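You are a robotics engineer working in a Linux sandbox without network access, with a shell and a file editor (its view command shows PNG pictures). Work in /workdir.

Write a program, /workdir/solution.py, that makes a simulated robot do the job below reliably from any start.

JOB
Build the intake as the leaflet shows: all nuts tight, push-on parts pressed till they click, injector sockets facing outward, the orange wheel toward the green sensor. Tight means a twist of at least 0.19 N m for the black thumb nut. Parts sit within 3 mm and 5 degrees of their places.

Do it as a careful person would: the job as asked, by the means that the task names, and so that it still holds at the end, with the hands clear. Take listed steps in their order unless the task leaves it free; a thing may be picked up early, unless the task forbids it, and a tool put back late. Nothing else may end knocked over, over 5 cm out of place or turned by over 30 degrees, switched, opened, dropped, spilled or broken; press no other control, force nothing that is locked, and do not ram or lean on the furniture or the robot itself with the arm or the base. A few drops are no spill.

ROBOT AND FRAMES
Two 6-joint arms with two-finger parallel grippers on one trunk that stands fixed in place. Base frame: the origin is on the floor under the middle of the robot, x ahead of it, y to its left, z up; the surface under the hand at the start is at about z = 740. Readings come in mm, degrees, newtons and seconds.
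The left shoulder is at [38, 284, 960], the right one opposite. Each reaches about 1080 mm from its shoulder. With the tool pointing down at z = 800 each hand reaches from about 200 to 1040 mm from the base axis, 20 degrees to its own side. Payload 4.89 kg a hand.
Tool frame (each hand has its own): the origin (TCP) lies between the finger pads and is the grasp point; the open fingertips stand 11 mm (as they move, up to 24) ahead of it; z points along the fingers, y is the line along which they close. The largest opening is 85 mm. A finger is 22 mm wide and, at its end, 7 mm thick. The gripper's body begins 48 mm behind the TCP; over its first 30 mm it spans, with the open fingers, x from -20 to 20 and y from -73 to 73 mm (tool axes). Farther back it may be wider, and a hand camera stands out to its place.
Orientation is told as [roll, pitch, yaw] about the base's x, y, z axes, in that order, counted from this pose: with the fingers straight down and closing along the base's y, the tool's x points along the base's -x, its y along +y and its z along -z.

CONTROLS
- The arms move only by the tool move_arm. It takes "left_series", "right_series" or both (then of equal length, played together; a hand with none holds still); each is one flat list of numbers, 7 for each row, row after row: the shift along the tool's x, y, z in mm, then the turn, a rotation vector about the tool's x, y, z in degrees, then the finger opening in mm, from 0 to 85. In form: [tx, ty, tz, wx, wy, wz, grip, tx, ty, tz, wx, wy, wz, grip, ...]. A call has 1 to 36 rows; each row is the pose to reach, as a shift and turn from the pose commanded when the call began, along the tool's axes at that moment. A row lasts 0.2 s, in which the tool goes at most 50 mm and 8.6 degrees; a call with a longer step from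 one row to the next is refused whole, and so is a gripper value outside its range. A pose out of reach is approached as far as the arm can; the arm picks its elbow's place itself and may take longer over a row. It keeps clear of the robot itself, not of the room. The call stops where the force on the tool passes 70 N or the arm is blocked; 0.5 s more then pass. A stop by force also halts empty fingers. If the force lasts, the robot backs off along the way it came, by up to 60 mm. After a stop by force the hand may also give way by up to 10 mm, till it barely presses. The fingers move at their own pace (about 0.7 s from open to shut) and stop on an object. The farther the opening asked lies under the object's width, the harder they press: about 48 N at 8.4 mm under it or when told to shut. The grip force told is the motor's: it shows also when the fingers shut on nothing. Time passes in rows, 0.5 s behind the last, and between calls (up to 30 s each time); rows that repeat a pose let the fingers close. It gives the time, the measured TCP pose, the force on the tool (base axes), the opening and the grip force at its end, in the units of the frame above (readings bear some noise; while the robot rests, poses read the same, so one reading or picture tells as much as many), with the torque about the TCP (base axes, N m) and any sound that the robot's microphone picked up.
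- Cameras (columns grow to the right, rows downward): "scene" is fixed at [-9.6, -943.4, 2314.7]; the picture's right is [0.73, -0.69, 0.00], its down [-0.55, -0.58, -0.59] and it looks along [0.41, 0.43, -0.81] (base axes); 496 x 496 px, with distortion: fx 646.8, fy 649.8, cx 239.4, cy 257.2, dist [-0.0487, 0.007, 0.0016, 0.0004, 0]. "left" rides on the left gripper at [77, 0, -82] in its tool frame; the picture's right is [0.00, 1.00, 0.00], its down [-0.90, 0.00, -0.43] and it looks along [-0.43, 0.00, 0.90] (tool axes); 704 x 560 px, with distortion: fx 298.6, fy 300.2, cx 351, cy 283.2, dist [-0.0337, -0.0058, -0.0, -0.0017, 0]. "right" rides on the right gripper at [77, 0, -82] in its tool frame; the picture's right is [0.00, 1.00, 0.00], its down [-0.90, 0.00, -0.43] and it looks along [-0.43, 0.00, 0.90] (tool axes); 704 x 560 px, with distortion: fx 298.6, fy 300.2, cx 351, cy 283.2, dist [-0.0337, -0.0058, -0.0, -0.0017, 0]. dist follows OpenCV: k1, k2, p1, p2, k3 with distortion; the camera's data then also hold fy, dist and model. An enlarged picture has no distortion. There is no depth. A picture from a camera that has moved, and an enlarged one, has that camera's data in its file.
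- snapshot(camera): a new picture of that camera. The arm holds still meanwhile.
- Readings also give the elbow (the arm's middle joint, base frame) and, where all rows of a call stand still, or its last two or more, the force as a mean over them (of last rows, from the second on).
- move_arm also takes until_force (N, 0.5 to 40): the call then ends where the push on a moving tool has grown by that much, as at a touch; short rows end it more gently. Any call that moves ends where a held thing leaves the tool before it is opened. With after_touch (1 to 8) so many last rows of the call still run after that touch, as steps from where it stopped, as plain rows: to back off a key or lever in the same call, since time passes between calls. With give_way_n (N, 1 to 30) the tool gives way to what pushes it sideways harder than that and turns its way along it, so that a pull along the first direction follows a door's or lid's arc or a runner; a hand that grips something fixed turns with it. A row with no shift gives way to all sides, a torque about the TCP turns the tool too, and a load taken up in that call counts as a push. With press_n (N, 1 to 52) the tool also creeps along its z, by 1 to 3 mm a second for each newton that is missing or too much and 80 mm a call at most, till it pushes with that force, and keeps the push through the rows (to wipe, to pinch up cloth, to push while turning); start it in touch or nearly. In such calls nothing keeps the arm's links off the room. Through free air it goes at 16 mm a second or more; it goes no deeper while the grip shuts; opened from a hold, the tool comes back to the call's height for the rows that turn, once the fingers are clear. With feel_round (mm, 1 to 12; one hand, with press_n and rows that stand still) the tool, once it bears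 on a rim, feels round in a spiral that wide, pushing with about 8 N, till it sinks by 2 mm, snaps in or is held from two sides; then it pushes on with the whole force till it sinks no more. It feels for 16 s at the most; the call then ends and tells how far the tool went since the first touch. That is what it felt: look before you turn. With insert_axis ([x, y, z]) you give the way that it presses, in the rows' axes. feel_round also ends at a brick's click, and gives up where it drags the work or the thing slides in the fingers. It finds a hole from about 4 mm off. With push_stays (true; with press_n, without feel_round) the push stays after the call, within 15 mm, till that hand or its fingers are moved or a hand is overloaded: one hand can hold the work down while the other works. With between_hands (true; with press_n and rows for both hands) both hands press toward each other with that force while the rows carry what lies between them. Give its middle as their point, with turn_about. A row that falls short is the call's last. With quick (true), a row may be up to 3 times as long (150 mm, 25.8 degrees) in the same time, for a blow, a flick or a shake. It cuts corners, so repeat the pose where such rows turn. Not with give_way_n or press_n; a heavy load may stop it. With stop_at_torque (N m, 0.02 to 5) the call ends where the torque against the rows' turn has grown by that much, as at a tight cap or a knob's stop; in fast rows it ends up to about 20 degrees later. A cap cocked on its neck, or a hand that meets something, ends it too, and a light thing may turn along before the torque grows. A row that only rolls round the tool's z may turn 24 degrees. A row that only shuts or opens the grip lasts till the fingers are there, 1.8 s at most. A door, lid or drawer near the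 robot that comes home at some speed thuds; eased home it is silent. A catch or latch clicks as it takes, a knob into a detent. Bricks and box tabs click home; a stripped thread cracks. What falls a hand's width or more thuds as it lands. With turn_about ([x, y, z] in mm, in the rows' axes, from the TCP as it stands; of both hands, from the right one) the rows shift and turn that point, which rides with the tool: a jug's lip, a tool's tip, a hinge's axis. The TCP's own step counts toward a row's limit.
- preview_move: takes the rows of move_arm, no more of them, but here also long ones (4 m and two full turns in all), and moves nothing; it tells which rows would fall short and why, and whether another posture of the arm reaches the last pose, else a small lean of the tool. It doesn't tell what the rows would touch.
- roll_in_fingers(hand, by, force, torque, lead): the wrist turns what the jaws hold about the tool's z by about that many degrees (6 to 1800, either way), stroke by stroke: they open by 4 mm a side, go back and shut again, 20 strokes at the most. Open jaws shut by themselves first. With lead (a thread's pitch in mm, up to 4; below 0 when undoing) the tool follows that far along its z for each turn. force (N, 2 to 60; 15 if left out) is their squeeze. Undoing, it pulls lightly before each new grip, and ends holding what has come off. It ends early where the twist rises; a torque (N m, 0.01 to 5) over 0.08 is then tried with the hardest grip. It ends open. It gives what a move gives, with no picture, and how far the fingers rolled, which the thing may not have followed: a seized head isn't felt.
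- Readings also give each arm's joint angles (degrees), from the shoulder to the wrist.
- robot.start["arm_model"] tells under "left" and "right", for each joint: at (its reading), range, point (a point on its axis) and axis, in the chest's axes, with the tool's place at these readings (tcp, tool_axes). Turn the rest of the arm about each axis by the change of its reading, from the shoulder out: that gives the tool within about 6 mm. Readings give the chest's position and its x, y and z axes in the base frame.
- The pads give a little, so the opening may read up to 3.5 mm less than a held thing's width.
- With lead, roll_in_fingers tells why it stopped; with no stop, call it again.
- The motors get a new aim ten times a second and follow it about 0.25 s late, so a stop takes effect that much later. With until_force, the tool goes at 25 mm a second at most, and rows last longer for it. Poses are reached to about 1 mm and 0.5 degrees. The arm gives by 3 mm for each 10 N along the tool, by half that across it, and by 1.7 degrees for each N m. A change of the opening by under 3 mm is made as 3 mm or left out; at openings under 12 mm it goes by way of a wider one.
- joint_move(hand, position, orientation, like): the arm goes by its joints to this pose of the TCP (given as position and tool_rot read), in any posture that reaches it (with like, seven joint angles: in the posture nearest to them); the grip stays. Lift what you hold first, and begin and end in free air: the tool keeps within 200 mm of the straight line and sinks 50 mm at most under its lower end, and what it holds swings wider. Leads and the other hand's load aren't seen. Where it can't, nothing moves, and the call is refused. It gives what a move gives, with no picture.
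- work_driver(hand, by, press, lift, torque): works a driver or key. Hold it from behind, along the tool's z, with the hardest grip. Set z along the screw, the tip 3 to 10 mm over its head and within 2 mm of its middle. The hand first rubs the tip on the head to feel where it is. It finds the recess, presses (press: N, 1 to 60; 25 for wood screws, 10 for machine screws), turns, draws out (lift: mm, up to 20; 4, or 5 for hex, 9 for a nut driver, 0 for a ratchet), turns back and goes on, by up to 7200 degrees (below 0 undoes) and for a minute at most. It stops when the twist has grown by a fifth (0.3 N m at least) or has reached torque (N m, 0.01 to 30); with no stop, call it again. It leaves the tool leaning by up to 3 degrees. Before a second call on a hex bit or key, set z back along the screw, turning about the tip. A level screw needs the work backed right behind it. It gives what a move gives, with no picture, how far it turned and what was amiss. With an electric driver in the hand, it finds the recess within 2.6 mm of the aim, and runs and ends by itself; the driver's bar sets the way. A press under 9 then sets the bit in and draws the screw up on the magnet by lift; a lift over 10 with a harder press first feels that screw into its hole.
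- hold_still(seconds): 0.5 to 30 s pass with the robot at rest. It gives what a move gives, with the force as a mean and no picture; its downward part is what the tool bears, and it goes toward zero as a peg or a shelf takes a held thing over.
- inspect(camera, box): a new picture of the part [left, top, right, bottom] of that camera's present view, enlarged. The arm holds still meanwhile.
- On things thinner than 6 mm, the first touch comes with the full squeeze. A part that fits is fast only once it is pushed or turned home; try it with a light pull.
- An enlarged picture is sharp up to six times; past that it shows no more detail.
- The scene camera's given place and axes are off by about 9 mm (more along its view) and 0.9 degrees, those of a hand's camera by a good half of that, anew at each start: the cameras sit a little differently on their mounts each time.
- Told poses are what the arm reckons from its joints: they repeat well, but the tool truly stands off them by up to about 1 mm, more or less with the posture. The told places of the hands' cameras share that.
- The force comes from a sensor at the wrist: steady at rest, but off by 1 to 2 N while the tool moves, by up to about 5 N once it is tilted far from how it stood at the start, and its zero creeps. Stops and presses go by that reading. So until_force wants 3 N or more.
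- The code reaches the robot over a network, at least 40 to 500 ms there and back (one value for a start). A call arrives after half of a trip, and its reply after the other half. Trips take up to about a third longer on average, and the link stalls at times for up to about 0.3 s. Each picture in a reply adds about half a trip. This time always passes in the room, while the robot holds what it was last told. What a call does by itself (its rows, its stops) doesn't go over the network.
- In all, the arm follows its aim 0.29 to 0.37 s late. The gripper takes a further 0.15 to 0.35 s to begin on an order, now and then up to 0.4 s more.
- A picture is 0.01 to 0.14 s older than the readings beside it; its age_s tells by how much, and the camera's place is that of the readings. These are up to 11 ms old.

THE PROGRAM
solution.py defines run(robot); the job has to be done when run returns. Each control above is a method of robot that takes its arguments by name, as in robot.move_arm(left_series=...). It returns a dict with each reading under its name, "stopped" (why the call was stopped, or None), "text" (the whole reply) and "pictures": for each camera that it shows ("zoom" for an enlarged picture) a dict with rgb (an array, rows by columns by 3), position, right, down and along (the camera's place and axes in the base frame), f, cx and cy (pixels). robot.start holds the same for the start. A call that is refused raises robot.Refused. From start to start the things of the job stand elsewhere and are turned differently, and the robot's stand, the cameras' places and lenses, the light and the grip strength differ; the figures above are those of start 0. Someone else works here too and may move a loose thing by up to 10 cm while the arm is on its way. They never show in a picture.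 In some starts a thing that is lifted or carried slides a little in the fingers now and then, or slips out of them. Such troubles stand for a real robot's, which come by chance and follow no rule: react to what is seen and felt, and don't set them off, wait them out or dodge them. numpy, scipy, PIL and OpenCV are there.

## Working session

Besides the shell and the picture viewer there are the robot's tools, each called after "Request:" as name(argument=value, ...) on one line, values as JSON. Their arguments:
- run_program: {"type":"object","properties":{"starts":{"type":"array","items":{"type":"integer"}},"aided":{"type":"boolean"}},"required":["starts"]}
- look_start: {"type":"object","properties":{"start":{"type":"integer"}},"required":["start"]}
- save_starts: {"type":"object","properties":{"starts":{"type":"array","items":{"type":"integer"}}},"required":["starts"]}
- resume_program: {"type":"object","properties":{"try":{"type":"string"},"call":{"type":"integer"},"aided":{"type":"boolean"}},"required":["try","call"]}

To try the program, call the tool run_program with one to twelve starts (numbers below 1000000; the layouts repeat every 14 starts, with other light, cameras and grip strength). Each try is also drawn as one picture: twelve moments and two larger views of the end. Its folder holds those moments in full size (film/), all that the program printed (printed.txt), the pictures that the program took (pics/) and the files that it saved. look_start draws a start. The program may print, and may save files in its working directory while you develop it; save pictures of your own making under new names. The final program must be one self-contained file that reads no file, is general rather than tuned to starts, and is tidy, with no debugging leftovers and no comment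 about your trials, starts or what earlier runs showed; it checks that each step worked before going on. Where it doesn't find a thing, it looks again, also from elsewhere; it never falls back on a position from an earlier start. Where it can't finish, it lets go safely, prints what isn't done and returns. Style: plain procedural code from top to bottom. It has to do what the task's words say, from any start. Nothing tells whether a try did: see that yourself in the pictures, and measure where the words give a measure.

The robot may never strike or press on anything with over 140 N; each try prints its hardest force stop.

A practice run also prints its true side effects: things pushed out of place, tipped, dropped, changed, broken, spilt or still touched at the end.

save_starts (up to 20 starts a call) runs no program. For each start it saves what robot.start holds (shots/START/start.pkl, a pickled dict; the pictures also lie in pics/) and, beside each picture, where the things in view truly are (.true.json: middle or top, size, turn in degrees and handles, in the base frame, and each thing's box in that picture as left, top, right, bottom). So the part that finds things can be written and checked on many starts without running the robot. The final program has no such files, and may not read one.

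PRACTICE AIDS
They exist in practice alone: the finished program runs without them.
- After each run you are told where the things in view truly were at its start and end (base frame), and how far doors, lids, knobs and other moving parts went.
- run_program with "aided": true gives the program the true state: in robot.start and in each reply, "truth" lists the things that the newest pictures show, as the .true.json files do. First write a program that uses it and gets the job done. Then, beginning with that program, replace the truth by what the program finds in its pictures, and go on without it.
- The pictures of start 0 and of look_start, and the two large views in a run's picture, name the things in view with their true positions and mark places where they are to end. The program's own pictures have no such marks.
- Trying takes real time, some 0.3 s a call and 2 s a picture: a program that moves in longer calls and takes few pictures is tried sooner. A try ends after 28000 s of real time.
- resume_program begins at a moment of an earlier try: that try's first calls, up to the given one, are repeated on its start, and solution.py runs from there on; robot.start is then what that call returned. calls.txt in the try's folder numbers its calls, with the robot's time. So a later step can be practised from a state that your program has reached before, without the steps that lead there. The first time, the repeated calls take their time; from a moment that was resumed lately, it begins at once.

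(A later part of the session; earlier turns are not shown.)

```bash
cd /workdir && cat src/50_planning.py
```

```text
# ---------------------------------------------------------------- room to move

MAP_CORNER, MAP_SIZE = np.array([250, -950]), np.array([1200, 1900])
# From easy to tight: the fingers' gap beside the part, the margin to other things, and the cost of it.
ROOMS = ((6, 4, 0), (4, 2.5, 1), (2.5, 1.2, 3))


def footprint(thing):
    """The heights of a thing's top over the cells of the map that it covers."""
    if not np.array_equal(thing.get('drawn'), thing['pose']):
        thing['drawn'], thing['patches'] = thing['pose'], []
        for piece in model(thing['kind'])['solids']:
            corners = apply(thing['pose'], np.vstack(piece['rings']))[:, :2] - MAP_CORNER
            low, high = (np.clip(c, 0, MAP_SIZE).astype(int) for c in (corners.min(0), corners.max(0) + 2))
            x, y = np.arange(low[0], high[0])[:, None] + MAP_CORNER[0], np.arange(low[1], high[1]) + MAP_CORNER[1]
            normals = piece['normals'] @ thing['pose'][:3, :3].T
            bottom, top = np.zeros(high - low), np.full(high - low, 2000.0)
            for (a, b, c), offset in zip(normals, piece['offsets'] + normals @ thing['pose'][:3, 3]):
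                height = (offset - a * x - b * y) / (c or 1e-9)
                bottom, top = (np.maximum(bottom, height), top) if c < 0 else (bottom, np.minimum(top, height))
            thing['patches'].append((tuple(map(slice, low, high)), np.where(top >= bottom, top, 0).astype(np.int16)))
    return thing['patches']


def height_map(without=None):
    heights = np.zeros(MAP_SIZE, np.int16)
    for thing in world['things']:
        if thing is not without and not thing.get('hand'):
            for cells, tops in footprint(thing):
                heights[cells] = np.maximum(heights[cells], tops)
    return heights


def widened(heights, margin):
    size = 2 * round(margin) + 1
    shape = cv2.getStructuringElement(cv2.MORPH_ELLIPSE if margin < 5 else cv2.MORPH_RECT, (size, size))
    return cv2.dilate(heights, shape) + np.int16(margin + 1)


def clear_of(heights, points, floor=1.3):
    """Whether each point lies over the map and over the table."""
    x, y = (np.clip(points[..., k] - MAP_CORNER[k] + 0.5, 0, MAP_SIZE[k] - 1).astype(int) for k in (0, 1))
    return (points[..., 2] > heights[x, y]) & (points[..., 2] > TABLE + floor)


@functools.lru_cache(None)
def hand_points(opening):
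    """Points on the hand; the farther from the fingertips, the more they stand out."""
    pads, pieces = pad_pieces(opening), gripper_pieces(opening)
    cloud = [edge_samples(pads, 4)[:, 0], *(ring for piece in pads for ring in piece['rings'])]
    for solids, step, margin in ((pieces[len(pads):], 7, 0.5), (WRIST_PIECES, 13, 5)):
        points, normals, _ = surface_samples(solids, step)
        cloud += [points + margin * normals, edge_samples(solids, 2 * step)[:, 0]]
    return np.vstack(cloud)


def room_at(T, width, maps):
    """The easiest of the ROOMS in which the fingers can come down round a part and shut; None if none."""
    if clear_of(maps[-1], apply(T, hand_points(round(width)))).all():
        for room, heights in zip(ROOMS, maps):
            points = hand_points(min(85, round(width + 2 * room[0])))
            if all(clear_of(heights, apply(P, points)).all() for P in (T, backed_off(T, 20))):
                return room
    return None


def backed_off(T, distance):
    """The pose from which the fingers come down: as straight above as the plane of their pads allows."""
    return shifted(T, distance * unit(Z - T[..., :3, 1] * T[..., 2:3, 1]))


def way_is_clear(hand, poses, heights, tall):
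    """Whether the arm, the hand and what it holds can pass through the poses."""
    poses = np.concatenate([line(A, B, 12) for A, B in zip(poses, poses[1:])])
    joints = joints_for(hand, poses)
    balls = arm_at(hand, joints)[1]
    if not in_range(joints, 5).all() or not clear_of(tall, balls[:, :9]).all():
        return False
    if arm_gap(balls, arm_balls(other(hand), other(hand)['aim'])).min() < 10:
        return False
    points = hand_points(round(min(85, hand['opening'])))
    if hand['held']:
        skin = model(hand['held']['kind'])['skin']
        points = np.vstack([points, apply(hand['hold'], skin[::1 + len(skin) // 500])])
    return clear_of(heights, apply(poses, points), 8).all()


def way_up(hand, T, height):
    """The corners of a way up from a pose; at the end of the arm's reach it slants towards the shoulder."""
    inward = unit((hand['shoulder'] - T[:3, 3]) * [1, 1, 0])
    for early, late in ((0, 0), (0, 0.3), (0, 0.6), (0.3, 0.6)):
        first = shifted(T, min(height, 30) * (Z + early * inward))
        top = shifted(first, max(height - 30, 0) * (Z + late * inward))
        if in_range(joints_for(hand, np.array([first, top])), 2 + 10 * early).all():
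            return [T, first, top]
    return None


def plan_way(hand, goal):
    """Rows that lead to a pose, over all that stands between."""
    plain = height_map()
    heights, tall = widened(plain, 12), widened(plain, 65)
    rises = []
    for T in (hand['aim'], goal):
        ways = filter(None, (way_up(hand, T, height) for height in (0, 20, 45, 75, 110, 150, 200, 260)))
        rises.append([way for way in ways if way_is_clear(hand, [way[-1]] * 2, heights, tall)])
    ends = sorted(itertools.product(*rises), key=lambda pair: pair[0][-1][2, 3] + pair[1][-1][2, 3])
    inner = shifted(between(hand['aim'], goal, 0.5), 0)
    inner[:3, 3] = 520, inner[1, 3], TABLE + 330
    for through in ([], [inner]):
        for up, down in ends:
            stations = [up[-1], *through, down[-1]]
            across = [T for A, B in zip(stations, stations[1:]) for T in joint_way(hand, A, B, 20 if hand['held'] else 35)]
            if in_range(joints_for(hand, np.array(stations)), 5).all() and way_is_clear(hand, [up[-1]] + across, heights, tall):
                rows = [[T for A, B in zip(way, way[1:]) if not np.allclose(A, B) for T in line(A, B, 20)]
                        for way in (up, down[::-1])]
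                return rows[0] + across + rows[1]
    return None


# ---------------------------------------------------------------- holds and routes

def pinch(at, width, spins_of_fingers, tilts, bites, cost=0, axes=np.eye(3)):
    """Holds whose pads meet at a point. `bites` tells how far the fingertips reach past it."""
    at = np.array([0, 0, at] if np.isscalar(at) else at, float)
    turns = pairs(turn(np.array(spins_of_fingers)[:, None] * Z), turn(np.array(tilts)[:, None] * Y))
    return [(pose(at, axes) @ turns @ pose(R=DOWN) @ pose((bite - fingertip(width)) * Z), width, cost + 0.7 * i)
            for i, bite in enumerate(bites)]


def around(middles, spread, step):
    return [middle + offset for middle in middles for offset in np.arange(-spread, spread + 0.1, step)]


ANY_SPIN, ALONG_X, ALONG_Y = range(0, 360, 15), (90, 270), (0, 180)
STEEP, ANY_TILT, SIDEWAYS = around([0], 30, 7.5), around([0], 135, 7.5), around([-90, 90], 40, 10)
ENDS = rot(90 * X)
PINCHES = {
    'injector': pinch(31, 17, around(ALONG_Y, 15, 7.5), STEEP, (7, 4))
    + pinch(9, 17, np.arange(0, 360, 7.5), SIDEWAYS, (5.5, 3.5)) + pinch(12, 17, np.arange(0, 360, 7.5), SIDEWAYS, (5.5, 3.5), 0.3)
    + pinch((-5.2, 0, 31.5), 27.3, around(ALONG_X, 7.5, 7.5), SIDEWAYS, (5, 3), 1)
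    + pinch(52, 10, np.arange(0, 360, 7.5), SIDEWAYS, (4,), 2) + pinch(26, 52, ALONG_Y, ANY_SPIN, (5, 3), 2, ENDS),
    'rail': [hold for y in (0, -20, 20) for hold in pinch((0, y, 18), 19, ALONG_X, ANY_TILT, (7, 2), abs(y) / 10)],
    'cover': pinch(53, 40, ANY_SPIN, STEEP, (4.5, 3, 1.5)),
    'nut': pinch(9.6, 23.2, ANY_SPIN, ANY_TILT + [-4.5, -3.5, -2.5, 2.5, 3.5, 4.5], (5.5, 3, 1))
    + pinch(7.5, 15, ALONG_Y, ANY_SPIN, (7,), 2, ENDS),
    'blue trumpet': pinch(53, 50, ANY_SPIN, ANY_TILT, (12, 7)) + pinch(9.5, 42, ANY_SPIN, SIDEWAYS, (10,), 1),
    'silver trumpet': pinch(35, 50, ANY_SPIN, ANY_TILT, (11, 7)) + pinch(9.5, 42, ANY_SPIN, SIDEWAYS, (10,), 1),
    'green sensor': pinch(16, 18, ANY_SPIN, ANY_TILT, (6, 4)) + pinch(4, 19, ANY_SPIN, SIDEWAYS, (6, 4), 1.5)
    + pinch(13, 26, ALONG_Y, ANY_SPIN, (7,), 2, ENDS),
    'grey sensor': pinch(9.5, 20, ALONG_X, ANY_TILT, (5.5, 3.5)) + pinch(9.5, 28, ALONG_Y, ANY_TILT, (5.5, 3.5))
    + pinch(12.5, 25, ALONG_Y, ANY_SPIN, (4,), 2, ENDS),
    'restrictor': pinch(50, 47, ANY_SPIN, ANY_TILT, (11, 7)) + pinch(8, 49, ANY_SPIN, SIDEWAYS, (11,), 1)
    + pinch(31, 62, ALONG_Y, ANY_SPIN, (10,), 2, ENDS),
    'throttle': pinch(17, 48.6, ANY_SPIN, ANY_TILT, (9, 4)) + pinch(32, 39.6, ANY_SPIN, STEEP, (4.5,), 2),
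    'filter': pinch(50, 48, ANY_SPIN, ANY_TILT, (10, 5)) + pinch(13, 57.2, ANY_SPIN, SIDEWAYS, (8,), 1),
}


@functools.lru_cache(None)
def holds(kind):
    """The tool poses in a part's frame at which only the pads touch it, their widths and their costs."""
    m, kept = model(kind), []
    points = np.vstack([m['skin'][::1 + len(m['skin']) // 1500], m['corners']])
    for poses, width, cost in PINCHES[kind]:
        tip = fingertip(width)
        for G in poses:
            x, y, z = apply(inv(G), points).T
            beside = (z < tip) & (abs(x) < np.interp(tip - z, (0, 3.7, 30, 36), (7.3, 11.3, 11.3, 20)))
            if not (beside & (abs(y) < width / 2 + 35) & ((abs(y) > width / 2 + 1) | (z < -45))).any():
                kept.append((G, width, cost))
    return tuple(map(np.array, zip(*kept)))


def stance_cost(hand, T, rise=30):
    """How awkward tool poses are for an arm; infinite where it cannot take them and rise from them."""
    joints = joints_for(hand, T)
    fine = in_range(joints) & in_range(joints_for(hand, shifted(T, rise * Z)))
    cost = (joints[..., 5] / 130) ** 4 + (18 / joints[..., 2].clip(8)) ** 2 + ((joints[..., 4] - 90) / 65) ** 4
    return np.where(fine, cost + norm(T[..., :3, 3] - hand['shoulder'], axis=-1) / 400, np.inf)


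def lean(T):
    return angle(T[..., :3, 2], -Z)


def picks(hand, kind, P, maps):
    """The holds by which a hand can take a part from a pose, as (cost, hold, room), the cheapest first."""
    grips, widths, costs = holds(kind)
    T = P @ grips
    cost = costs + stance_cost(hand, T) + (lean(T) / 30) ** 2 + (T[:, 2, 1] / 0.15) ** 2
    rooms = [(i, room_at(T[i], widths[i], maps)) for i in np.flatnonzero((cost < np.inf) & (lean(T) < 63) & (abs(T[:, 2, 1]) < 0.4))]
    return sorted([(cost[i] + room[2], i, room) for i, room in rooms if room], key=lambda pick: pick[0])


def carry(hand, kind, options, goals, maps, most_lean):
    """The cheapest of the picks and goal poses that go together, as a leg of a route; None if none."""
    grips, widths, _ = holds(kind)
    if not options:
        return None
    T = pairs(goals, grips[[i for _, i, _ in options]])
    upright = np.flatnonzero(lean(T) < most_lean)
    cost = np.array([pick[0] for pick in options])[upright % len(options)]
    cost += stance_cost(hand, T[upright]) + (lean(T[upright]) / (most_lean / 2.5)) ** 2
    best = dict(cost=np.inf)
    for k in np.argsort(cost)[:150]:
        if cost[k] >= best['cost']:
            break
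        _, i, pick_room = options[upright[k] % len(options)]
        room = room_at(T[upright[k]], widths[i], maps)
        if room and cost[k] + room[2] / 2 < best['cost']:
            best = dict(cost=cost[k] + room[2] / 2, hand=hand, hold=grips[i], width=widths[i], pick_room=pick_room,
                        goal=goals[upright[k] // len(options)], room=room)
    return best if 'hand' in best else None


def hands_apart(A, width_a, B, width_b):
    """Whether two hands can hold the same part, the second coming in with its fingers open."""
    solids = gripper_pieces(round(width_a + 8)) + gripper_pieces(round(width_a)) + WRIST_PIECES
    return all(depth_in(solids, apply(inv(A) @ B, hand_points(round(width_b + gap)))).max() < -1.8 for gap in (0, 11))


def meeting(giver, A, B):
    """A pose in the air at which two hands can hold a part by the holds A and B; None if none."""
    turns = pairs(np.concatenate([[np.eye(4)], pairs(spins(45), turn(30 * X))]), spins(15))
    poses = pairs(pose([[x, y, TABLE + 230] for x in (520, 620) for y in (-80, 0, 80)]), turns)
    cost = 1 - poses[:, 2, 2]
    for hand, G in ((giver, A), (other(giver), B)):
        cost = cost + stance_cost(hand, poses @ G) + stance_cost(hand, poses @ G @ pose(-110 * Z)) + (lean(poses @ G) / 90) ** 4
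    heights = widened(height_map(), 20)
    for i in np.argsort(cost)[:40]:
        if cost[i] < np.inf and arm_gap(arm_balls(giver, poses[i] @ A), arm_balls(other(giver), poses[i] @ B), 8) > 35:
            if all(clear_of(heights, apply(poses[i] @ G, hand_points(30))).all() for G in (A, B)):
                return poses[i]
    return None


def hand_over_leg(giver, kind, options, goals, maps, most_lean):
    """A leg on which the other hand takes the part over and brings it to the goal; None if none."""
    grips, widths, costs = holds(kind)
    from_above = [(costs[i], i, ROOMS[0]) for i in np.flatnonzero(lean(grips) < most_lean)]
    for _ in range(6):
        second = carry(other(giver), kind, from_above, goals, maps, most_lean)
        if not second:
            break
        for cost, i, room in [pick for pick in options if grips[pick[1]][2, 3] < 30][:25]:
            if hands_apart(grips[i], widths[i], second['hold'], second['width']):
                if meeting(giver, grips[i], second['hold']) is not None:
                    return dict(cost=cost + second['cost'], hand=giver, hold=grips[i], width=widths[i], pick_room=room,
                                second=second)
        from_above = [pick for pick in from_above if not np.array_equal(grips[pick[1]], second['hold'])]
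    return None


def free_spots(heights, count):
    """Roomy places on the table, within easy reach."""
    free = cv2.distanceTransform((heights == 0).astype(np.uint8), cv2.DIST_L2, 3)
    places = places_on_table(20)
    places = places[on_table(places, 55)]
    room = free[tuple((places[:, :2] - MAP_CORNER).astype(int).T)]
    far = np.max([norm((places - hand['shoulder'])[:, :2], axis=1) for hand in world['hands']], axis=0)
    merit, spots = np.minimum(room, 90) - np.maximum(far - 820, 0) / 8 + 15 * on_table(places, 110), []
    for spot in world['bad spots']:
        merit[norm(places - spot, axis=1) < 70] -= 100
    while len(spots) < count and merit.max() > -np.inf:
        spots.append((places[merit.argmax()], room[merit.argmax()]))
        merit[norm(places - spots[-1][0], axis=1) < 90] = -np.inf
    return spots


def resting_goals(kind, heights):
    """Sets of poses in which a part can be put down on the way, upright ones first."""
    m = model(kind)
    rests = m['rests'][:2] if kind == 'injector' else sorted(m['rests'], key=lambda rest: -rest[2, 2])
    spots = [spot for spot, room in free_spots(heights, 6) if room > min(m['radius'], 60) + 10]
    for rest in rests:
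        for spot in spots if rest[2, 2] > -0.9 else []:
            poses = pose(spot) @ spins(15) @ rest
            poses = poses[clear_of(heights, apply(poses, m['spots']) + 2 * Z, 0).all(1)]
            yield from [poses] if kind in ROUND and rest[2, 2] > 0.9 else np.array_split(poses, 6)


def plan_route(thing, seats, most_lean):
    """The first leg of the shortest route of a part to one of its seat poses; None if none."""
    kind, heights = thing['kind'], height_map(thing)
    maps = [widened(heights, room[1]) for room in ROOMS]
    queue, seen = [(thing['pose'], None)], []
    while queue and len(seen) < 40:
        P, first = queue.pop(0)
        options = [(hand, picks(hand, kind, P, maps)) for hand in world['hands']]
        legs = [carry(hand, kind, found, seats, maps, most_lean) for hand, found in options]
        if kind == 'injector' and not any(legs):
            legs = [hand_over_leg(hand, kind, found, seats, maps, most_lean) for hand, found in options if found]
        if any(legs):
            return first or dict(min(filter(None, legs), key=lambda leg: leg['cost']), last=True)
        stops = []
        for goals in resting_goals(kind, heights):
            legs = [carry(hand, kind, found, goals, maps, 63) for hand, found in options if len(goals)]
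            stops += [min(filter(None, legs), key=lambda leg: leg['cost'])] if any(legs) else []
        for leg in sorted(stops, key=lambda leg: leg['cost'] - 10 * leg['goal'][2, 2])[:10]:
            if not any(same_pose(kind, leg['goal'], T, 30, 30) for T in seen):
                seen.append(leg['goal'])
                queue.append((leg['goal'], first or dict(leg, last=False)))
    return None
```

```bash
cd /workdir && cat src/55_looking.py
```

```text
# ---------------------------------------------------------------- looking around

def travel(hand, goal):
    rows = plan_way(hand, goal)
    if rows is None:
        raise Trouble(f'the {hand["name"]} arm has no free way')
    glide(hand, rows)


def park(hand):
    goal = pose([440, 560 * hand['side'], TABLE + 330], DOWN)
    if norm((goal - hand['aim'])[:3, 3]) > 20:
        travel(hand, goal)


def take_view(hand, point=None, radius=0):
    """A picture from a hand's camera: all of it, or enlarged round a point."""
    if point is None:
        picture = world['robot'].snapshot(camera=hand['name'])['pictures'][hand['name']]
    else:
        lens, (x, y, z) = hand['lens'], apply(inv(hand['tool'] @ hand['mount']), point)
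        size = np.array(lens['rgb'].shape[1::-1])
        half = size / size[1] * np.clip(lens['f'] * radius / max(z, 1), size[1] / 12, size[1] / 2)
        middle = np.clip(lens['f'] * np.array([x, y]) / max(z, 1) + [lens['cx'], lens['cy']], half, size - half)
        box = [int(v) for v in (*(middle - half), *(middle + half))]
        picture = world['robot'].inspect(camera=hand['name'], box=box)['pictures']['zoom']
    view, second = make_view(picture, hand), other(hand)
    view['grippers'] = [(gripper_pieces(round(min(85, hand['opening']))), view['tool']),
                        (gripper_pieces(round(min(85, second['opening']))) + WRIST_PIECES, second['tool'])]
    return view


def calibrate(hand):
    """Find the camera's true place on the hand, at a narrow and at a wide opening of the fingers."""
    for _ in range(3):
        hand['mount'], qualities = CAMERA, []
        for opening, give, count in ((20, 4.5, 20000), (85, 0.4, 0)):
            set_grip(hand, opening)
            view = take_view(hand, apply(hand['tool'], 5 * Z), 50)
            hand['mount'], quality = camera_mount(dict(view, grippers=[]), min(85, hand['opening']), give, count)
            qualities.append(quality)
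        if min(qualities) > 0.62:
            break
        move_straight(hand, shifted(hand['aim'], 40 * X))


def others(thing):
    return [t for t in world['things'] if t is not thing and not t.get('hand')]


def go_and_see(hands, points, distance, near=None, earlier=()):
    """Bring a camera to where it has the points in plain sight, and give its hand.

    If it can, it stays `near` a tool pose, or looks from another side than the `earlier` views did.
    """
    middle = points.mean(0)
    turns = pairs(np.concatenate([[np.eye(4)], pairs(spins(45), turn([[20, 0, 0], [35, 0, 0]]))]), spins(30) @ pose(R=DOWN))
    rays = apply(CAMERA, distance * unit([[0, 0, 1], [0, -0.4, 1]]))
    poses = pose(middle) @ pairs(turns, pose(-rays))
    sights = (poses @ CAMERA)[:, :3, 3] - middle
    cost = 3 + ((angle(sights, Z) - 55 * bool(earlier)) / 25) ** 2 + (lean(poses) / 30) ** 2
    for view in earlier:
        cost += 10 * (angle(sights, view['camera'][:3, 3] - middle) < 45)
    if near is not None:
        close = np.array([shifted(near @ pose(-back * Z), up * Z) for back in (55, 85) for up in (10, 40)])
        cost = np.r_[np.arange(4) / 4, cost + norm(rotvec(inv(near) @ poses), axis=1) / 60]
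        poses = np.concatenate([close, poses])
    heights, choices = widened(height_map(), 12), []
    for hand in hands:
        costs = cost + stance_cost(hand, poses, 0)
        free = [i for i in np.argsort(costs)[:150] if costs[i] < np.inf
                and clear_of(heights, apply(poses[i], hand_points(round(hand['grip']))), 8).all()]
        for i in free[:25]:
            eye = (poses[i] @ CAMERA)[:3, 3]
            covered = np.any([hidden(model(t['kind'])['solids'], apply(inv(t['pose']), points), apply(inv(t['pose']), eye))
                              for t in others(None) if norm(centre_of(t) - middle) > 8] + [points[:, 2] < 0], axis=0)
            choices.append((costs[i] + 15 * covered.mean(), hand, poses[i]))
    for _, hand, T in sorted(choices, key=lambda choice: choice[0])[:8]:
        park(other(hand))
        rows = plan_way(hand, T)
        if rows:
            glide(hand, rows)
            return hand
    return None


def overview():
    """Pictures of the whole table from above."""
    views = []
    for hand in world['hands']:
        park(other(hand))
        set_grip(hand, 85)
        for x, y in ((520, 130), (780, 130), (800, 480), (520, 480)):
            travel(hand, pose([x, y * hand['side'], TABLE + 310], DOWN))
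            views.append(take_view(hand))
    return views


def views_of(places, distance=230):
    views = []
    for place in places:
        hand = go_and_see(world['hands'], place + np.array([[0, -40, 0], [0, 0, 0], [0, 40, 0]]), distance)
        views += [take_view(hand)] if hand else []
    return views


def missing(kind):
    return KIT[kind] - sum(thing['kind'] == kind for thing in world['things'])


def add_things(kinds, views, rests=slice(None)):
    """Search the views for the things of these kinds that are still missing."""
    for kind in filter(missing, kinds):
        for merit, T in search(kind, views, others(None), model(kind)['rests'][rests], 3 * missing(kind) + 2):
            if missing(kind) and merit > LEAST_MERIT.get(kind, 0.8) and overlap(kind, T, others(None)) < 5:
                if not any(same_pose(kind, T, t['pose'], 16, 181) for t in world['things'] if t['kind'] == kind):
                    world['things'].append(dict(kind=kind, pose=T, loose=kind != 'base'))


def thing_of(kind):
    return next((thing for thing in world['things'] if thing['kind'] == kind), None)


def survey():
    """Find the table and all that lies on it; what the base hides is seen from behind it."""
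    views = overview()
    world['table'] = find_table(views)
    add_things(list(KIT)[:5], views, slice(1))
    base = thing_of('base')
    if not base:
        raise Trouble('the base is not to be seen')
    views += views_of(apply(base['pose'], [[65, y, 5] for y in (140, 0, -140)]))
    base['pose'] = fit_resting('base', base['pose'], nearest_views(views, 'base', base['pose'], 4), others(base), 3)[0]
    for kind in KIT:
        add_things([kind], views, slice({'injector': 6, 'grey sensor': 2}.get(kind, 1)))
    add_things(KIT, views)
    for kind in filter(missing, KIT):
        check_doubtful(kind, views)
    for kind in filter(missing, KIT):
        look_for(kind)


def check_doubtful(kind, views):
    """Have a close look at what might be a missing thing."""
    for merit, T in search(kind, views, others(None), model(kind)['rests'], 5)[:3]:
        if missing(kind) and merit > 0.4 and overlap(kind, T, others(None)) < 5:
            world['things'].append(dict(kind=kind, pose=T, loose=True))
            with contextlib.suppress(Trouble):
                examine(world['things'][-1], world['hands'])


def look_for(kind):
    """Search again for a missing part: where it was last, all over the table, then closer and from other sides."""
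    (x0, y0), (x1, y1) = world['table']
    last = [world['last seen'].pop(kind)] if kind in world['last seen'] else []
    rounds = [[np.r_[place[:2], TABLE]] for place in last] + [None]
    rounds += [[np.array([x, y, TABLE]) for y in np.linspace(y0 + 150, y1 - 150, 5)] for x in (x0 + 480, x0 + 290, x0 + 100)]
    wanted = missing(kind)
    for places in rounds:
        add_things([kind], overview() if places is None else views_of(places, 280))
        if missing(kind) < wanted:
            break


def forget(thing):
    world['things'] = [t for t in world['things'] if t is not thing]
    world['last seen'][thing['kind']] = centre_of(thing)


def find_again(thing, views, reach):
    """Search for a thing near the place where it was. Gives by how much its pose beats other ones; 0 if not found."""
    kind, found = thing['kind'], search_near(thing, views, others(thing), reach)
    if not found or found[0][0] < LEAST_MERIT.get(kind, 0.8):
        return 0
    best, thing['pose'] = found[0]
    return best - max([0] + [merit for merit, T in found if not same_pose(kind, T, thing['pose'], 5, 20)]) + 1e-6


def note_changes(view):
    """Follow the loose things that are no longer where a picture should show them."""
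    for thing in [t for t in others(None) if t['loose'] and t['kind'] != 'leaflet']:
        image = unexplained(view, others(thing))
        seen = np.mean(lookup(view, image, apply(thing['pose'], model(thing['kind'])['spots'])) != UNSEEN)
        if seen > 0.8 and norm(centre_of(thing) - view['camera'][:3, 3]) < 380:
            poses = shifted(thing['pose'], np.array(list(itertools.product((-3, 0, 3), (-3, 0, 3), (0,)))))
            if colour_scores(thing['kind'], poses, [view], [image]).max() < 0.05 and not find_again(thing, [view], 130):
                forget(thing)


def examine(thing, hands, near=None):
    """Go and measure a loose thing from close by; from more sides while it is in doubt how it lies."""
    kind, m, views = thing['kind'], model(thing['kind']), []
    for looks in range(1, 5):
        before = centre_of(thing)
        hand = go_and_see(hands, apply(thing['pose'], m['spots'][:30]), 150 + m['radius'] / 2, near, views)
        if not hand:
            break
        wide, near = take_view(hand), None
        note_changes(wide)
        if not any(t is thing for t in world['things']):
            raise Trouble(f'the {kind} is gone')
        if norm(centre_of(thing) - before) > 25:
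            views = []
            continue
        views += [take_view(hand, centre_of(thing), m['radius'] + 22), wide][:1 + (m['radius'] > 60)]
        margin = find_again(thing, views, 18)
        if margin > 0.15 or margin and looks >= 3:
            thing['pose'] = fit_resting(kind, thing['pose'], views, others(thing), 1)[0]
            return
        if not margin:
            views = []
            if not find_again(thing, [wide], 130):
                break
    forget(thing)
    raise Trouble(f'the {kind} is not where it seemed to be')
```

```bash
cd /workdir && cat src/60_handling.py src/70_job.py
```

```text
# ---------------------------------------------------------------- handling the parts

# The push-on parts: the height of their top, and the opening at which the fingertips bear on it.
PUSH_ON = {'injector': (52, 0), 'grey sensor': (25, 0), 'green sensor': (26, 0), 'restrictor': (62, 30),
           'throttle': (36.2, 30), 'filter': (54, 24)}
# Parts may touch from this height over their seats on, and are jammed if they stay higher than that.
ENTRY, JAMMED = 12, 3.3
NUT_TORQUE = 0.3
NUDGES = [(0, 0), (0, 0), (1.2, 0), (-1.2, 0), (0, 1.2), (0, -1.2), (2.4, 0), (-2.4, 0)]


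def held_pose(hand):
    return hand['tool'] @ hand['hold']


def grasp(hand, thing, T, width):
    """Come down on a part with the open fingers and shut them on it; gently on the soft filter."""
    start, soft = hand['aim'], thing['kind'] == 'filter'
    if feel_down(hand, T, 8) < 2:
        opening, error = hand['grip'], inv(hand['tool']) @ T
        set_grip(hand, width - 9 if soft else 0)
        felt = hand['opening'] + 4 * soft
        if abs(felt + 1 - width) < 4 and hand['squeeze'] > 8:
            hold = pose(error[:3, 3] * [1, 0, 1], rot(rotvec(error) * Y)) @ inv(T) @ thing['pose']
            hand.update(held=thing, hold=hold, width=felt)
            thing['hand'] = hand['name']
            return
        set_grip(hand, opening)
    move_straight(hand, start)
    raise Trouble(f'the fingers missed the {thing["kind"]}')


def pick_up(thing, leg):
    hand, T = leg['hand'], thing['pose'] @ leg['hold']
    park(other(hand))
    set_grip(hand, leg['width'] + 2 * leg['pick_room'][0])
    travel(hand, backed_off(T, 22))
    grasp(hand, thing, T, leg['width'])
    move_straight(hand, backed_off(T, 25), 12)


def let_go(hand, gap):
    """Open the fingers and lift them off the part."""
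    thing, hand['held'] = hand['held'], None
    thing.update(pose=held_pose(hand), hand=None)
    set_grip(hand, hand['width'] + 1 + 2 * gap)
    move_straight(hand, backed_off(hand['aim'], 28), 12)


def look_at_held(hand):
    """Measure how the part lies in the fingers; it may have slid or swung between the pads. Gives the picture."""
    kind = hand['held']['kind']
    m = model(kind)
    view = take_view(hand, apply(held_pose(hand), m['centre'] * 0.6), m['radius'] + 18)
    pivoted = dict(m, centre=apply(inv(hand['hold']), (fingertip(hand['width']) - 5) * Z))
    spin = 7 if kind in ('injector', 'throttle') else 0.3
    fits = [fit_edges(pivoted, view['tool'] @ hand['hold'], [view], give, (), view['tool'][:3, :3], count)
            for give, count in (((0.6, 0.25, 0.6, 0.3, 1, spin), 1500), ((1.5, 0.3, 5, 0.5, 7, spin), 15000))]
    T, quality = fits[1] if fits[1][1] > fits[0][1] + 0.1 else fits[0]
    if quality > 0.25:
        hand['hold'] = inv(view['tool']) @ T
    return view


def put_down(hand, goal, gap):
    """Set the held part on the table."""
    thing = hand['held']
    travel(hand, shifted(goal, 45 * Z) @ inv(hand['hold']))
    note_changes(take_view(hand))
    look_at_held(hand)
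    T = goal @ inv(hand['hold'])
    move_straight(hand, shifted(T, 40 * Z))
    if abs(feel_down(hand, shifted(T, -8 * Z), 4) - 8) > 5:
        world['bad spots'].append(goal[:3, 3])
        move_straight(hand, shifted(T, 45 * Z), 12)
        raise Trouble('the table was not felt where it should be')
    let_go(hand, gap)
    thing['pose'] = on_the_table(thing['kind'], thing['pose'])


def hand_over(giver, leg):
    """Pass the held part to the other hand."""
    taker, thing = leg['hand'], giver['held']
    m = model(thing['kind'])
    place = meeting(giver, inv(giver['hold']), leg['hold'])
    if place is None:
        raise Trouble('the hands cannot meet')
    travel(giver, place @ inv(giver['hold']))
    look_at_held(giver)
    set_grip(taker, leg['width'] + 11)
    travel(taker, held_pose(giver) @ leg['hold'] @ pose(-110 * Z))
    move_straight(taker, held_pose(giver) @ leg['hold'] @ pose(-38 * Z))
    view = take_view(taker, apply(held_pose(giver), m['centre']), m['radius'] + 15)
    thing['pose'], quality = fit_edges(m, held_pose(giver), [view], (1.2, 1.2, 0.8, 1, 1, 3), (), taker['tool'][:3, :3], 3000)
    T = thing['pose'] @ leg['hold']
    try:
        move_straight(taker, T @ pose(-30 * Z))
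        grasp(taker, thing, T, leg['width'])
    except Trouble:
        move_straight(taker, T @ pose(-110 * Z))
        raise
    giver['held'] = None
    set_grip(giver, giver['width'] + 10)
    move_straight(giver, giver['aim'] @ pose(-110 * Z))
    park(giver)


def line_up(hand, support, place, first):
    """Bring the held part over its place on the support, by sight. Gives the seat's pose as this arm finds it."""
    thing, seat = hand['held'], support['pose'] @ place
    above = (ENTRY + 7) * Z
    for again in range(3):
        T = shifted(seat, above) @ inv(hand['hold'])
        if not in_range(joints_for(hand, T)) or lean(T) > 35:
            raise Trouble(f'the {thing["kind"]} has swung too far in the fingers')
        (travel if first and not again else move_straight)(hand, T)
        views = [look_at_held(hand), take_view(hand)]
        known = others(support) + [dict(thing, pose=views[0]['tool'] @ hand['hold'])]
        found, quality = fit_edges(model(support['kind']), support['pose'], views[::-1], (1.2, 1.2, 0.7, 0.2, 0.2, 0.3), known, count=300)
        seat = (found if quality > 0.2 else support['pose']) @ place
        if same_pose(thing['kind'], shifted(seat, above), held_pose(hand), 3, 3):
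            break
    return seat


def press(hand, home, force, give=2.5):
    """Push the tool down to `home`, yielding sideways, till it clicks, jams, slides or bears the force."""
    move_straight(hand, shifted(home, (ENTRY + 2) * Z))
    rest, world['clicks'] = hand['force'], 0
    feel_to(hand, shifted(home, -2 * Z), 4)
    for _ in range(40):
        push, height = hand['force'] - rest, (hand['tool'] - home)[2, 3]
        if world['clicks'] or height < -give or push[2] > (force if height < JAMMED else min(force, 22)):
            break
        step = np.r_[np.clip(0.13 * push[:2], -1, 1), -2.5 if push[2] < 20 else -1.6]
        if send(hand, [shifted(hand['aim'], step)] * 2):
            break
    send(hand, line(hand['aim'], shifted(hand['tool'], -0.5 * Z), 6))


def press_on_top(hand, thing, seat):
    """Press a part that the fingers could not push home with the fingertips from above."""
    height, opening = PUSH_ON[thing['kind']]
    poses = seat @ pinch(height, opening, ANY_SPIN, (0, -7.5, 7.5, -15, 15), (0,))[0][0]
    cost = stance_cost(hand, poses) + lean(poses) / 3 + norm(rotvec(inv(hand['aim']) @ poses), axis=1) / 30
    maps = [widened(height_map(thing), room[1]) for room in ROOMS]
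    for i in np.argsort(cost):
        if cost[i] < np.inf and room_at(poses[i], opening, maps):
            move_straight(hand, shifted(poses[i], 25 * Z) if (hand['aim'] - poses[i])[2, 3] > 10 else shifted(hand['aim'], 25 * Z))
            set_grip(hand, opening)
            press(hand, poses[i], 60, 9)
            move_straight(hand, shifted(hand['aim'], 22 * Z), 12)
            set_grip(hand, hand['width'] + 10)
            return


def start_thread(hand, home):
    """Set the nut on its stud and give it a first turn under a light push. Tells whether it then holds."""
    move_straight(hand, shifted(home, ENTRY * Z))
    feel_to(hand, shifted(home, -2 * Z), 4)
    room = min(170, JOINT_HIGH[5] - 5 + hand['side'] * joints_for(hand, hand['aim'])[5])
    nut = pose((hand['aim'] @ hand['hold'])[:3, 3])
    send(hand, [nut @ pose(-(1.5 + a / 360) * Z, rot(-a * Z)) @ inv(nut) @ hand['aim'] for a in np.linspace(0, room, 23)])
    turned = hand['aim']
    caught = feel_to(hand, shifted(turned, 7 * Z), 7)
    if caught:
        send(hand, line(hand['aim'], shifted(turned, 1.5 * Z)))
    return caught


def tighten(hand):
    """Run the nut down its stud. Tells whether it came tight."""
    thing, hand['held'] = hand['held'], None
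    set_grip(hand, hand['width'] + 9)
    aside = apply(hand['hold'], 9.6 * Z)[0] * X
    move_straight(hand, hand['aim'] @ pose(aside))
    hand['hold'] = shifted(hand['hold'], -aside)
    for _ in range(5):
        reply = take_readings(world['robot'].roll_in_fingers(hand=hand['name'], by=1080, lead=1.0, torque=NUT_TORQUE))
        hand.update(aim=hand['tool'], grip=hand['opening'])
        if reply['stopped']:
            break
    thing.update(pose=held_pose(hand), hand=None)
    move_straight(hand, shifted(hand['aim'], 28 * Z), 12)
    return 'torque asked' in (reply['stopped'] or '')


def insert(hand, support, place, gap):
    """Put the held part in its place, make it fast and let go of it. Gives the seat's pose."""
    thing = hand['held']
    kind = thing['kind']
    for attempt, nudge in enumerate(NUDGES):
        seat = line_up(hand, support, place, attempt == 0)
        home = seat @ inv(hand['hold'])
        home = shifted(home, home[:3, :2] @ nudge * [1, 1, 0])
        if kind == 'nut':
            if start_thread(hand, home):
                if not tighten(hand):
                    raise Trouble('the nut did not come tight')
                return seat
        else:
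            press(hand, home, 42 if kind in PUSH_ON else 14)
            if kind in PUSH_ON and not world['clicks']:
                look_at_held(hand)
            if world['clicks'] or (held_pose(hand) - seat)[2, 3] < JAMMED:
                let_go(hand, gap)
                if kind in PUSH_ON and not world['clicks']:
                    press_on_top(hand, thing, seat)
                return seat
        move_straight(hand, shifted(hand['aim'], 12 * Z), 4)
    raise Trouble(f'the {kind} does not go in')


def check_seated(hand, thing, seat):
    """Look whether a part that has been let go sits in its place."""
    kind, m = thing['kind'], model(thing['kind'])
    view = take_view(hand, apply(seat, m['centre']), m['radius'] + 18)
    spin = 8 if kind in PUSH_ON and kind not in ROUND else 0.4
    thing['pose'], quality = fit_edges(m, seat, [view], (0.5, 0.5, 3, 1, 1, spin), others(thing), count=4000)
    if quality < 0.35 or not same_pose(kind, thing['pose'], seat, 2.8, 4.5):
        raise Trouble(f'the {kind} does not sit right')
    thing.update(pose=shifted(thing['pose'], (seat - thing['pose'])[2, 3] * Z) if kind == 'cover' else seat, loose=False)


def lay_aside(hand):
    """Put the held part down at a free spot, as it rests or else as it is held."""
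    kind, heights = hand['held']['kind'], height_map()
    maps = [widened(heights, room[1]) for room in ROOMS]
    as_held = on_the_table(kind, pose(R=held_pose(hand)[:3, :3]) @ pose(-model(kind)['centre']))
    fallback = [pose(spot * [1, 1, 0]) @ spins(30) @ as_held for spot, _ in free_spots(heights, 6)]
    for goals in itertools.chain(resting_goals(kind, heights), fallback):
        T = goals @ inv(hand['hold'])
        cost = stance_cost(hand, T) + np.where(lean(T) < 63, lean(T) / 30, np.inf)
        for i in np.argsort(cost)[:4]:
            if cost[i] < np.inf and room_at(T[i], hand['width'], maps):
                return put_down(hand, goals[i], 5)
    raise Trouble(f'there is no room for the {kind}')


def recover():
    """After trouble: give up parts that have slipped out, and put down those still held."""
    for hand in world['hands']:
        hand['aim'] = hand['tool']
        if has_lost(hand):
            thing, hand['held'] = hand['held'], None
            thing['pose'] = held_pose(hand)
            forget(thing)
            set_grip(hand, 40)
    for hand in world['hands']:
        if hand['held']:
            park(other(hand))
            lay_aside(hand)
# ---------------------------------------------------------------- the job

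# The leaflet's steps: the part, the thing that carries it, and its place there.
STEPS = ([('injector', 'base', (BOSS_X, y, 16)) for y in ROW] + [('rail', 'base', (BOSS_X, 0, 60))]
         + [('nut', 'base', (x, y, 87)) for x, y in RAIL_STUDS]
         + [(colour + ' trumpet', 'base', (0, y, 38.5)) for colour, y in zip(('silver', 'blue', 'blue', 'silver'), ROW)]
         + [('cover', 'base', (0, 0, 62))] + [('nut', 'base', (x, y, 66)) for x, y in COVER_STUDS]
         + [('grey sensor', 'cover', (0, 82, 45)), ('green sensor', 'cover', (0, -82, 45)),
            ('restrictor', 'cover', (0, 0, 48)), ('throttle', 'cover', (0, 0, 100.3)), ('filter', 'cover', (0, 0, 126.6))])


def route_for(thing, seats):
    limits = (1, 5) if thing['kind'] == 'nut' else (17, 32)
    return next(filter(None, (plan_route(thing, seats, limit) for limit in limits)), None)


def choose(kind, seats):
    """A loose part of a kind, and the first leg of its route if there is one."""
    if not any(t['kind'] == kind and t['loose'] for t in world['things']):
        look_for(kind)
    choices = [(thing, route_for(thing, seats)) for thing in world['things'] if thing['kind'] == kind and thing['loose']]
    if not choices:
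        raise Trouble(f'no {kind} is to be seen')
    return min(choices, key=lambda c: 5 * c[0].get('tries', 0) + (c[1]['cost'] + 10 * (not c[1]['last']) if c[1] else 100))


def fetch(kind, seats):
    """Take a part in hand in a way that suits its seat. Gives the leg that leads there."""
    thing, leg = choose(kind, seats)
    thing['tries'] = thing.get('tries', 0) + 1
    for _ in range(6):
        if leg:
            set_grip(leg['hand'], leg['width'] + 2 * leg['pick_room'][0])
        examine(thing, [leg['hand']] if leg else world['hands'], thing['pose'] @ leg['hold'] if leg else None)
        looked_with, leg = leg and leg['hand'], route_for(thing, seats)
        if not leg:
            break
        if leg['hand'] is looked_with:
            pick_up(thing, leg)
            if 'second' in leg:
                hand_over(leg['hand'], leg['second'])
            if leg['last']:
                return leg.get('second', leg)
            put_down(leg['hand'], leg['goal'], leg['room'][0])
            leg = route_for(thing, seats)
    raise Trouble(f'the {kind} cannot be taken from where it lies')


def do_step(kind, carrier, at):
    support = thing_of(carrier)
    seats = support['pose'] @ pose(at) @ spins(15 if kind in ROUND else 180 if kind == 'grey sensor' else 360)
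    leg = fetch(kind, seats)
    hand = leg['hand']
    thing = hand['held']
    seat = insert(hand, support, inv(support['pose']) @ leg['goal'], leg['room'][0])
    check_seated(hand, thing, seat)


def keep_trying(action, *arguments):
    """Do something, starting afresh after trouble. Tells whether it got done."""
    for _ in range(8):
        try:
            recover()
            action(*arguments)
            return True
        except (Trouble, world['robot'].Refused) as trouble:
            print('Trouble:', trouble)
    return False


def get_ready():
    for hand in world['hands']:
        calibrate(hand)
    survey()


def clear_hands():
    for hand in world['hands']:
        park(hand)


def set_up(robot):
    world.update({'robot': robot, 'things': [], 'last seen': {}, 'bad spots': [], 'clicks': 0,
                  'wood': np.log([200, 165, 115], dtype=np.float32)})
    world['hands'] = [dict(name=name, side=side, shoulder=np.array([60, 420 * side, 960]), mount=CAMERA, held=None,
                           grip=85, lens=robot.start['pictures'][name]) for name, side in (('left', 1), ('right', -1))]
    take_readings(robot.start)
    for hand in world['hands']:
        hand['aim'] = hand['tool']


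def run(robot):
    cv2.setNumThreads(1)
    set_up(robot)
    left_to_do = list(STEPS)
    if keep_trying(get_ready):
        while left_to_do and keep_trying(do_step, *left_to_do[0]):
            left_to_do.pop(0)
    keep_trying(clear_hands)
    print('Not done: ' + ', '.join(step[0] for step in left_to_do) if left_to_do else 'The intake is built.')
```

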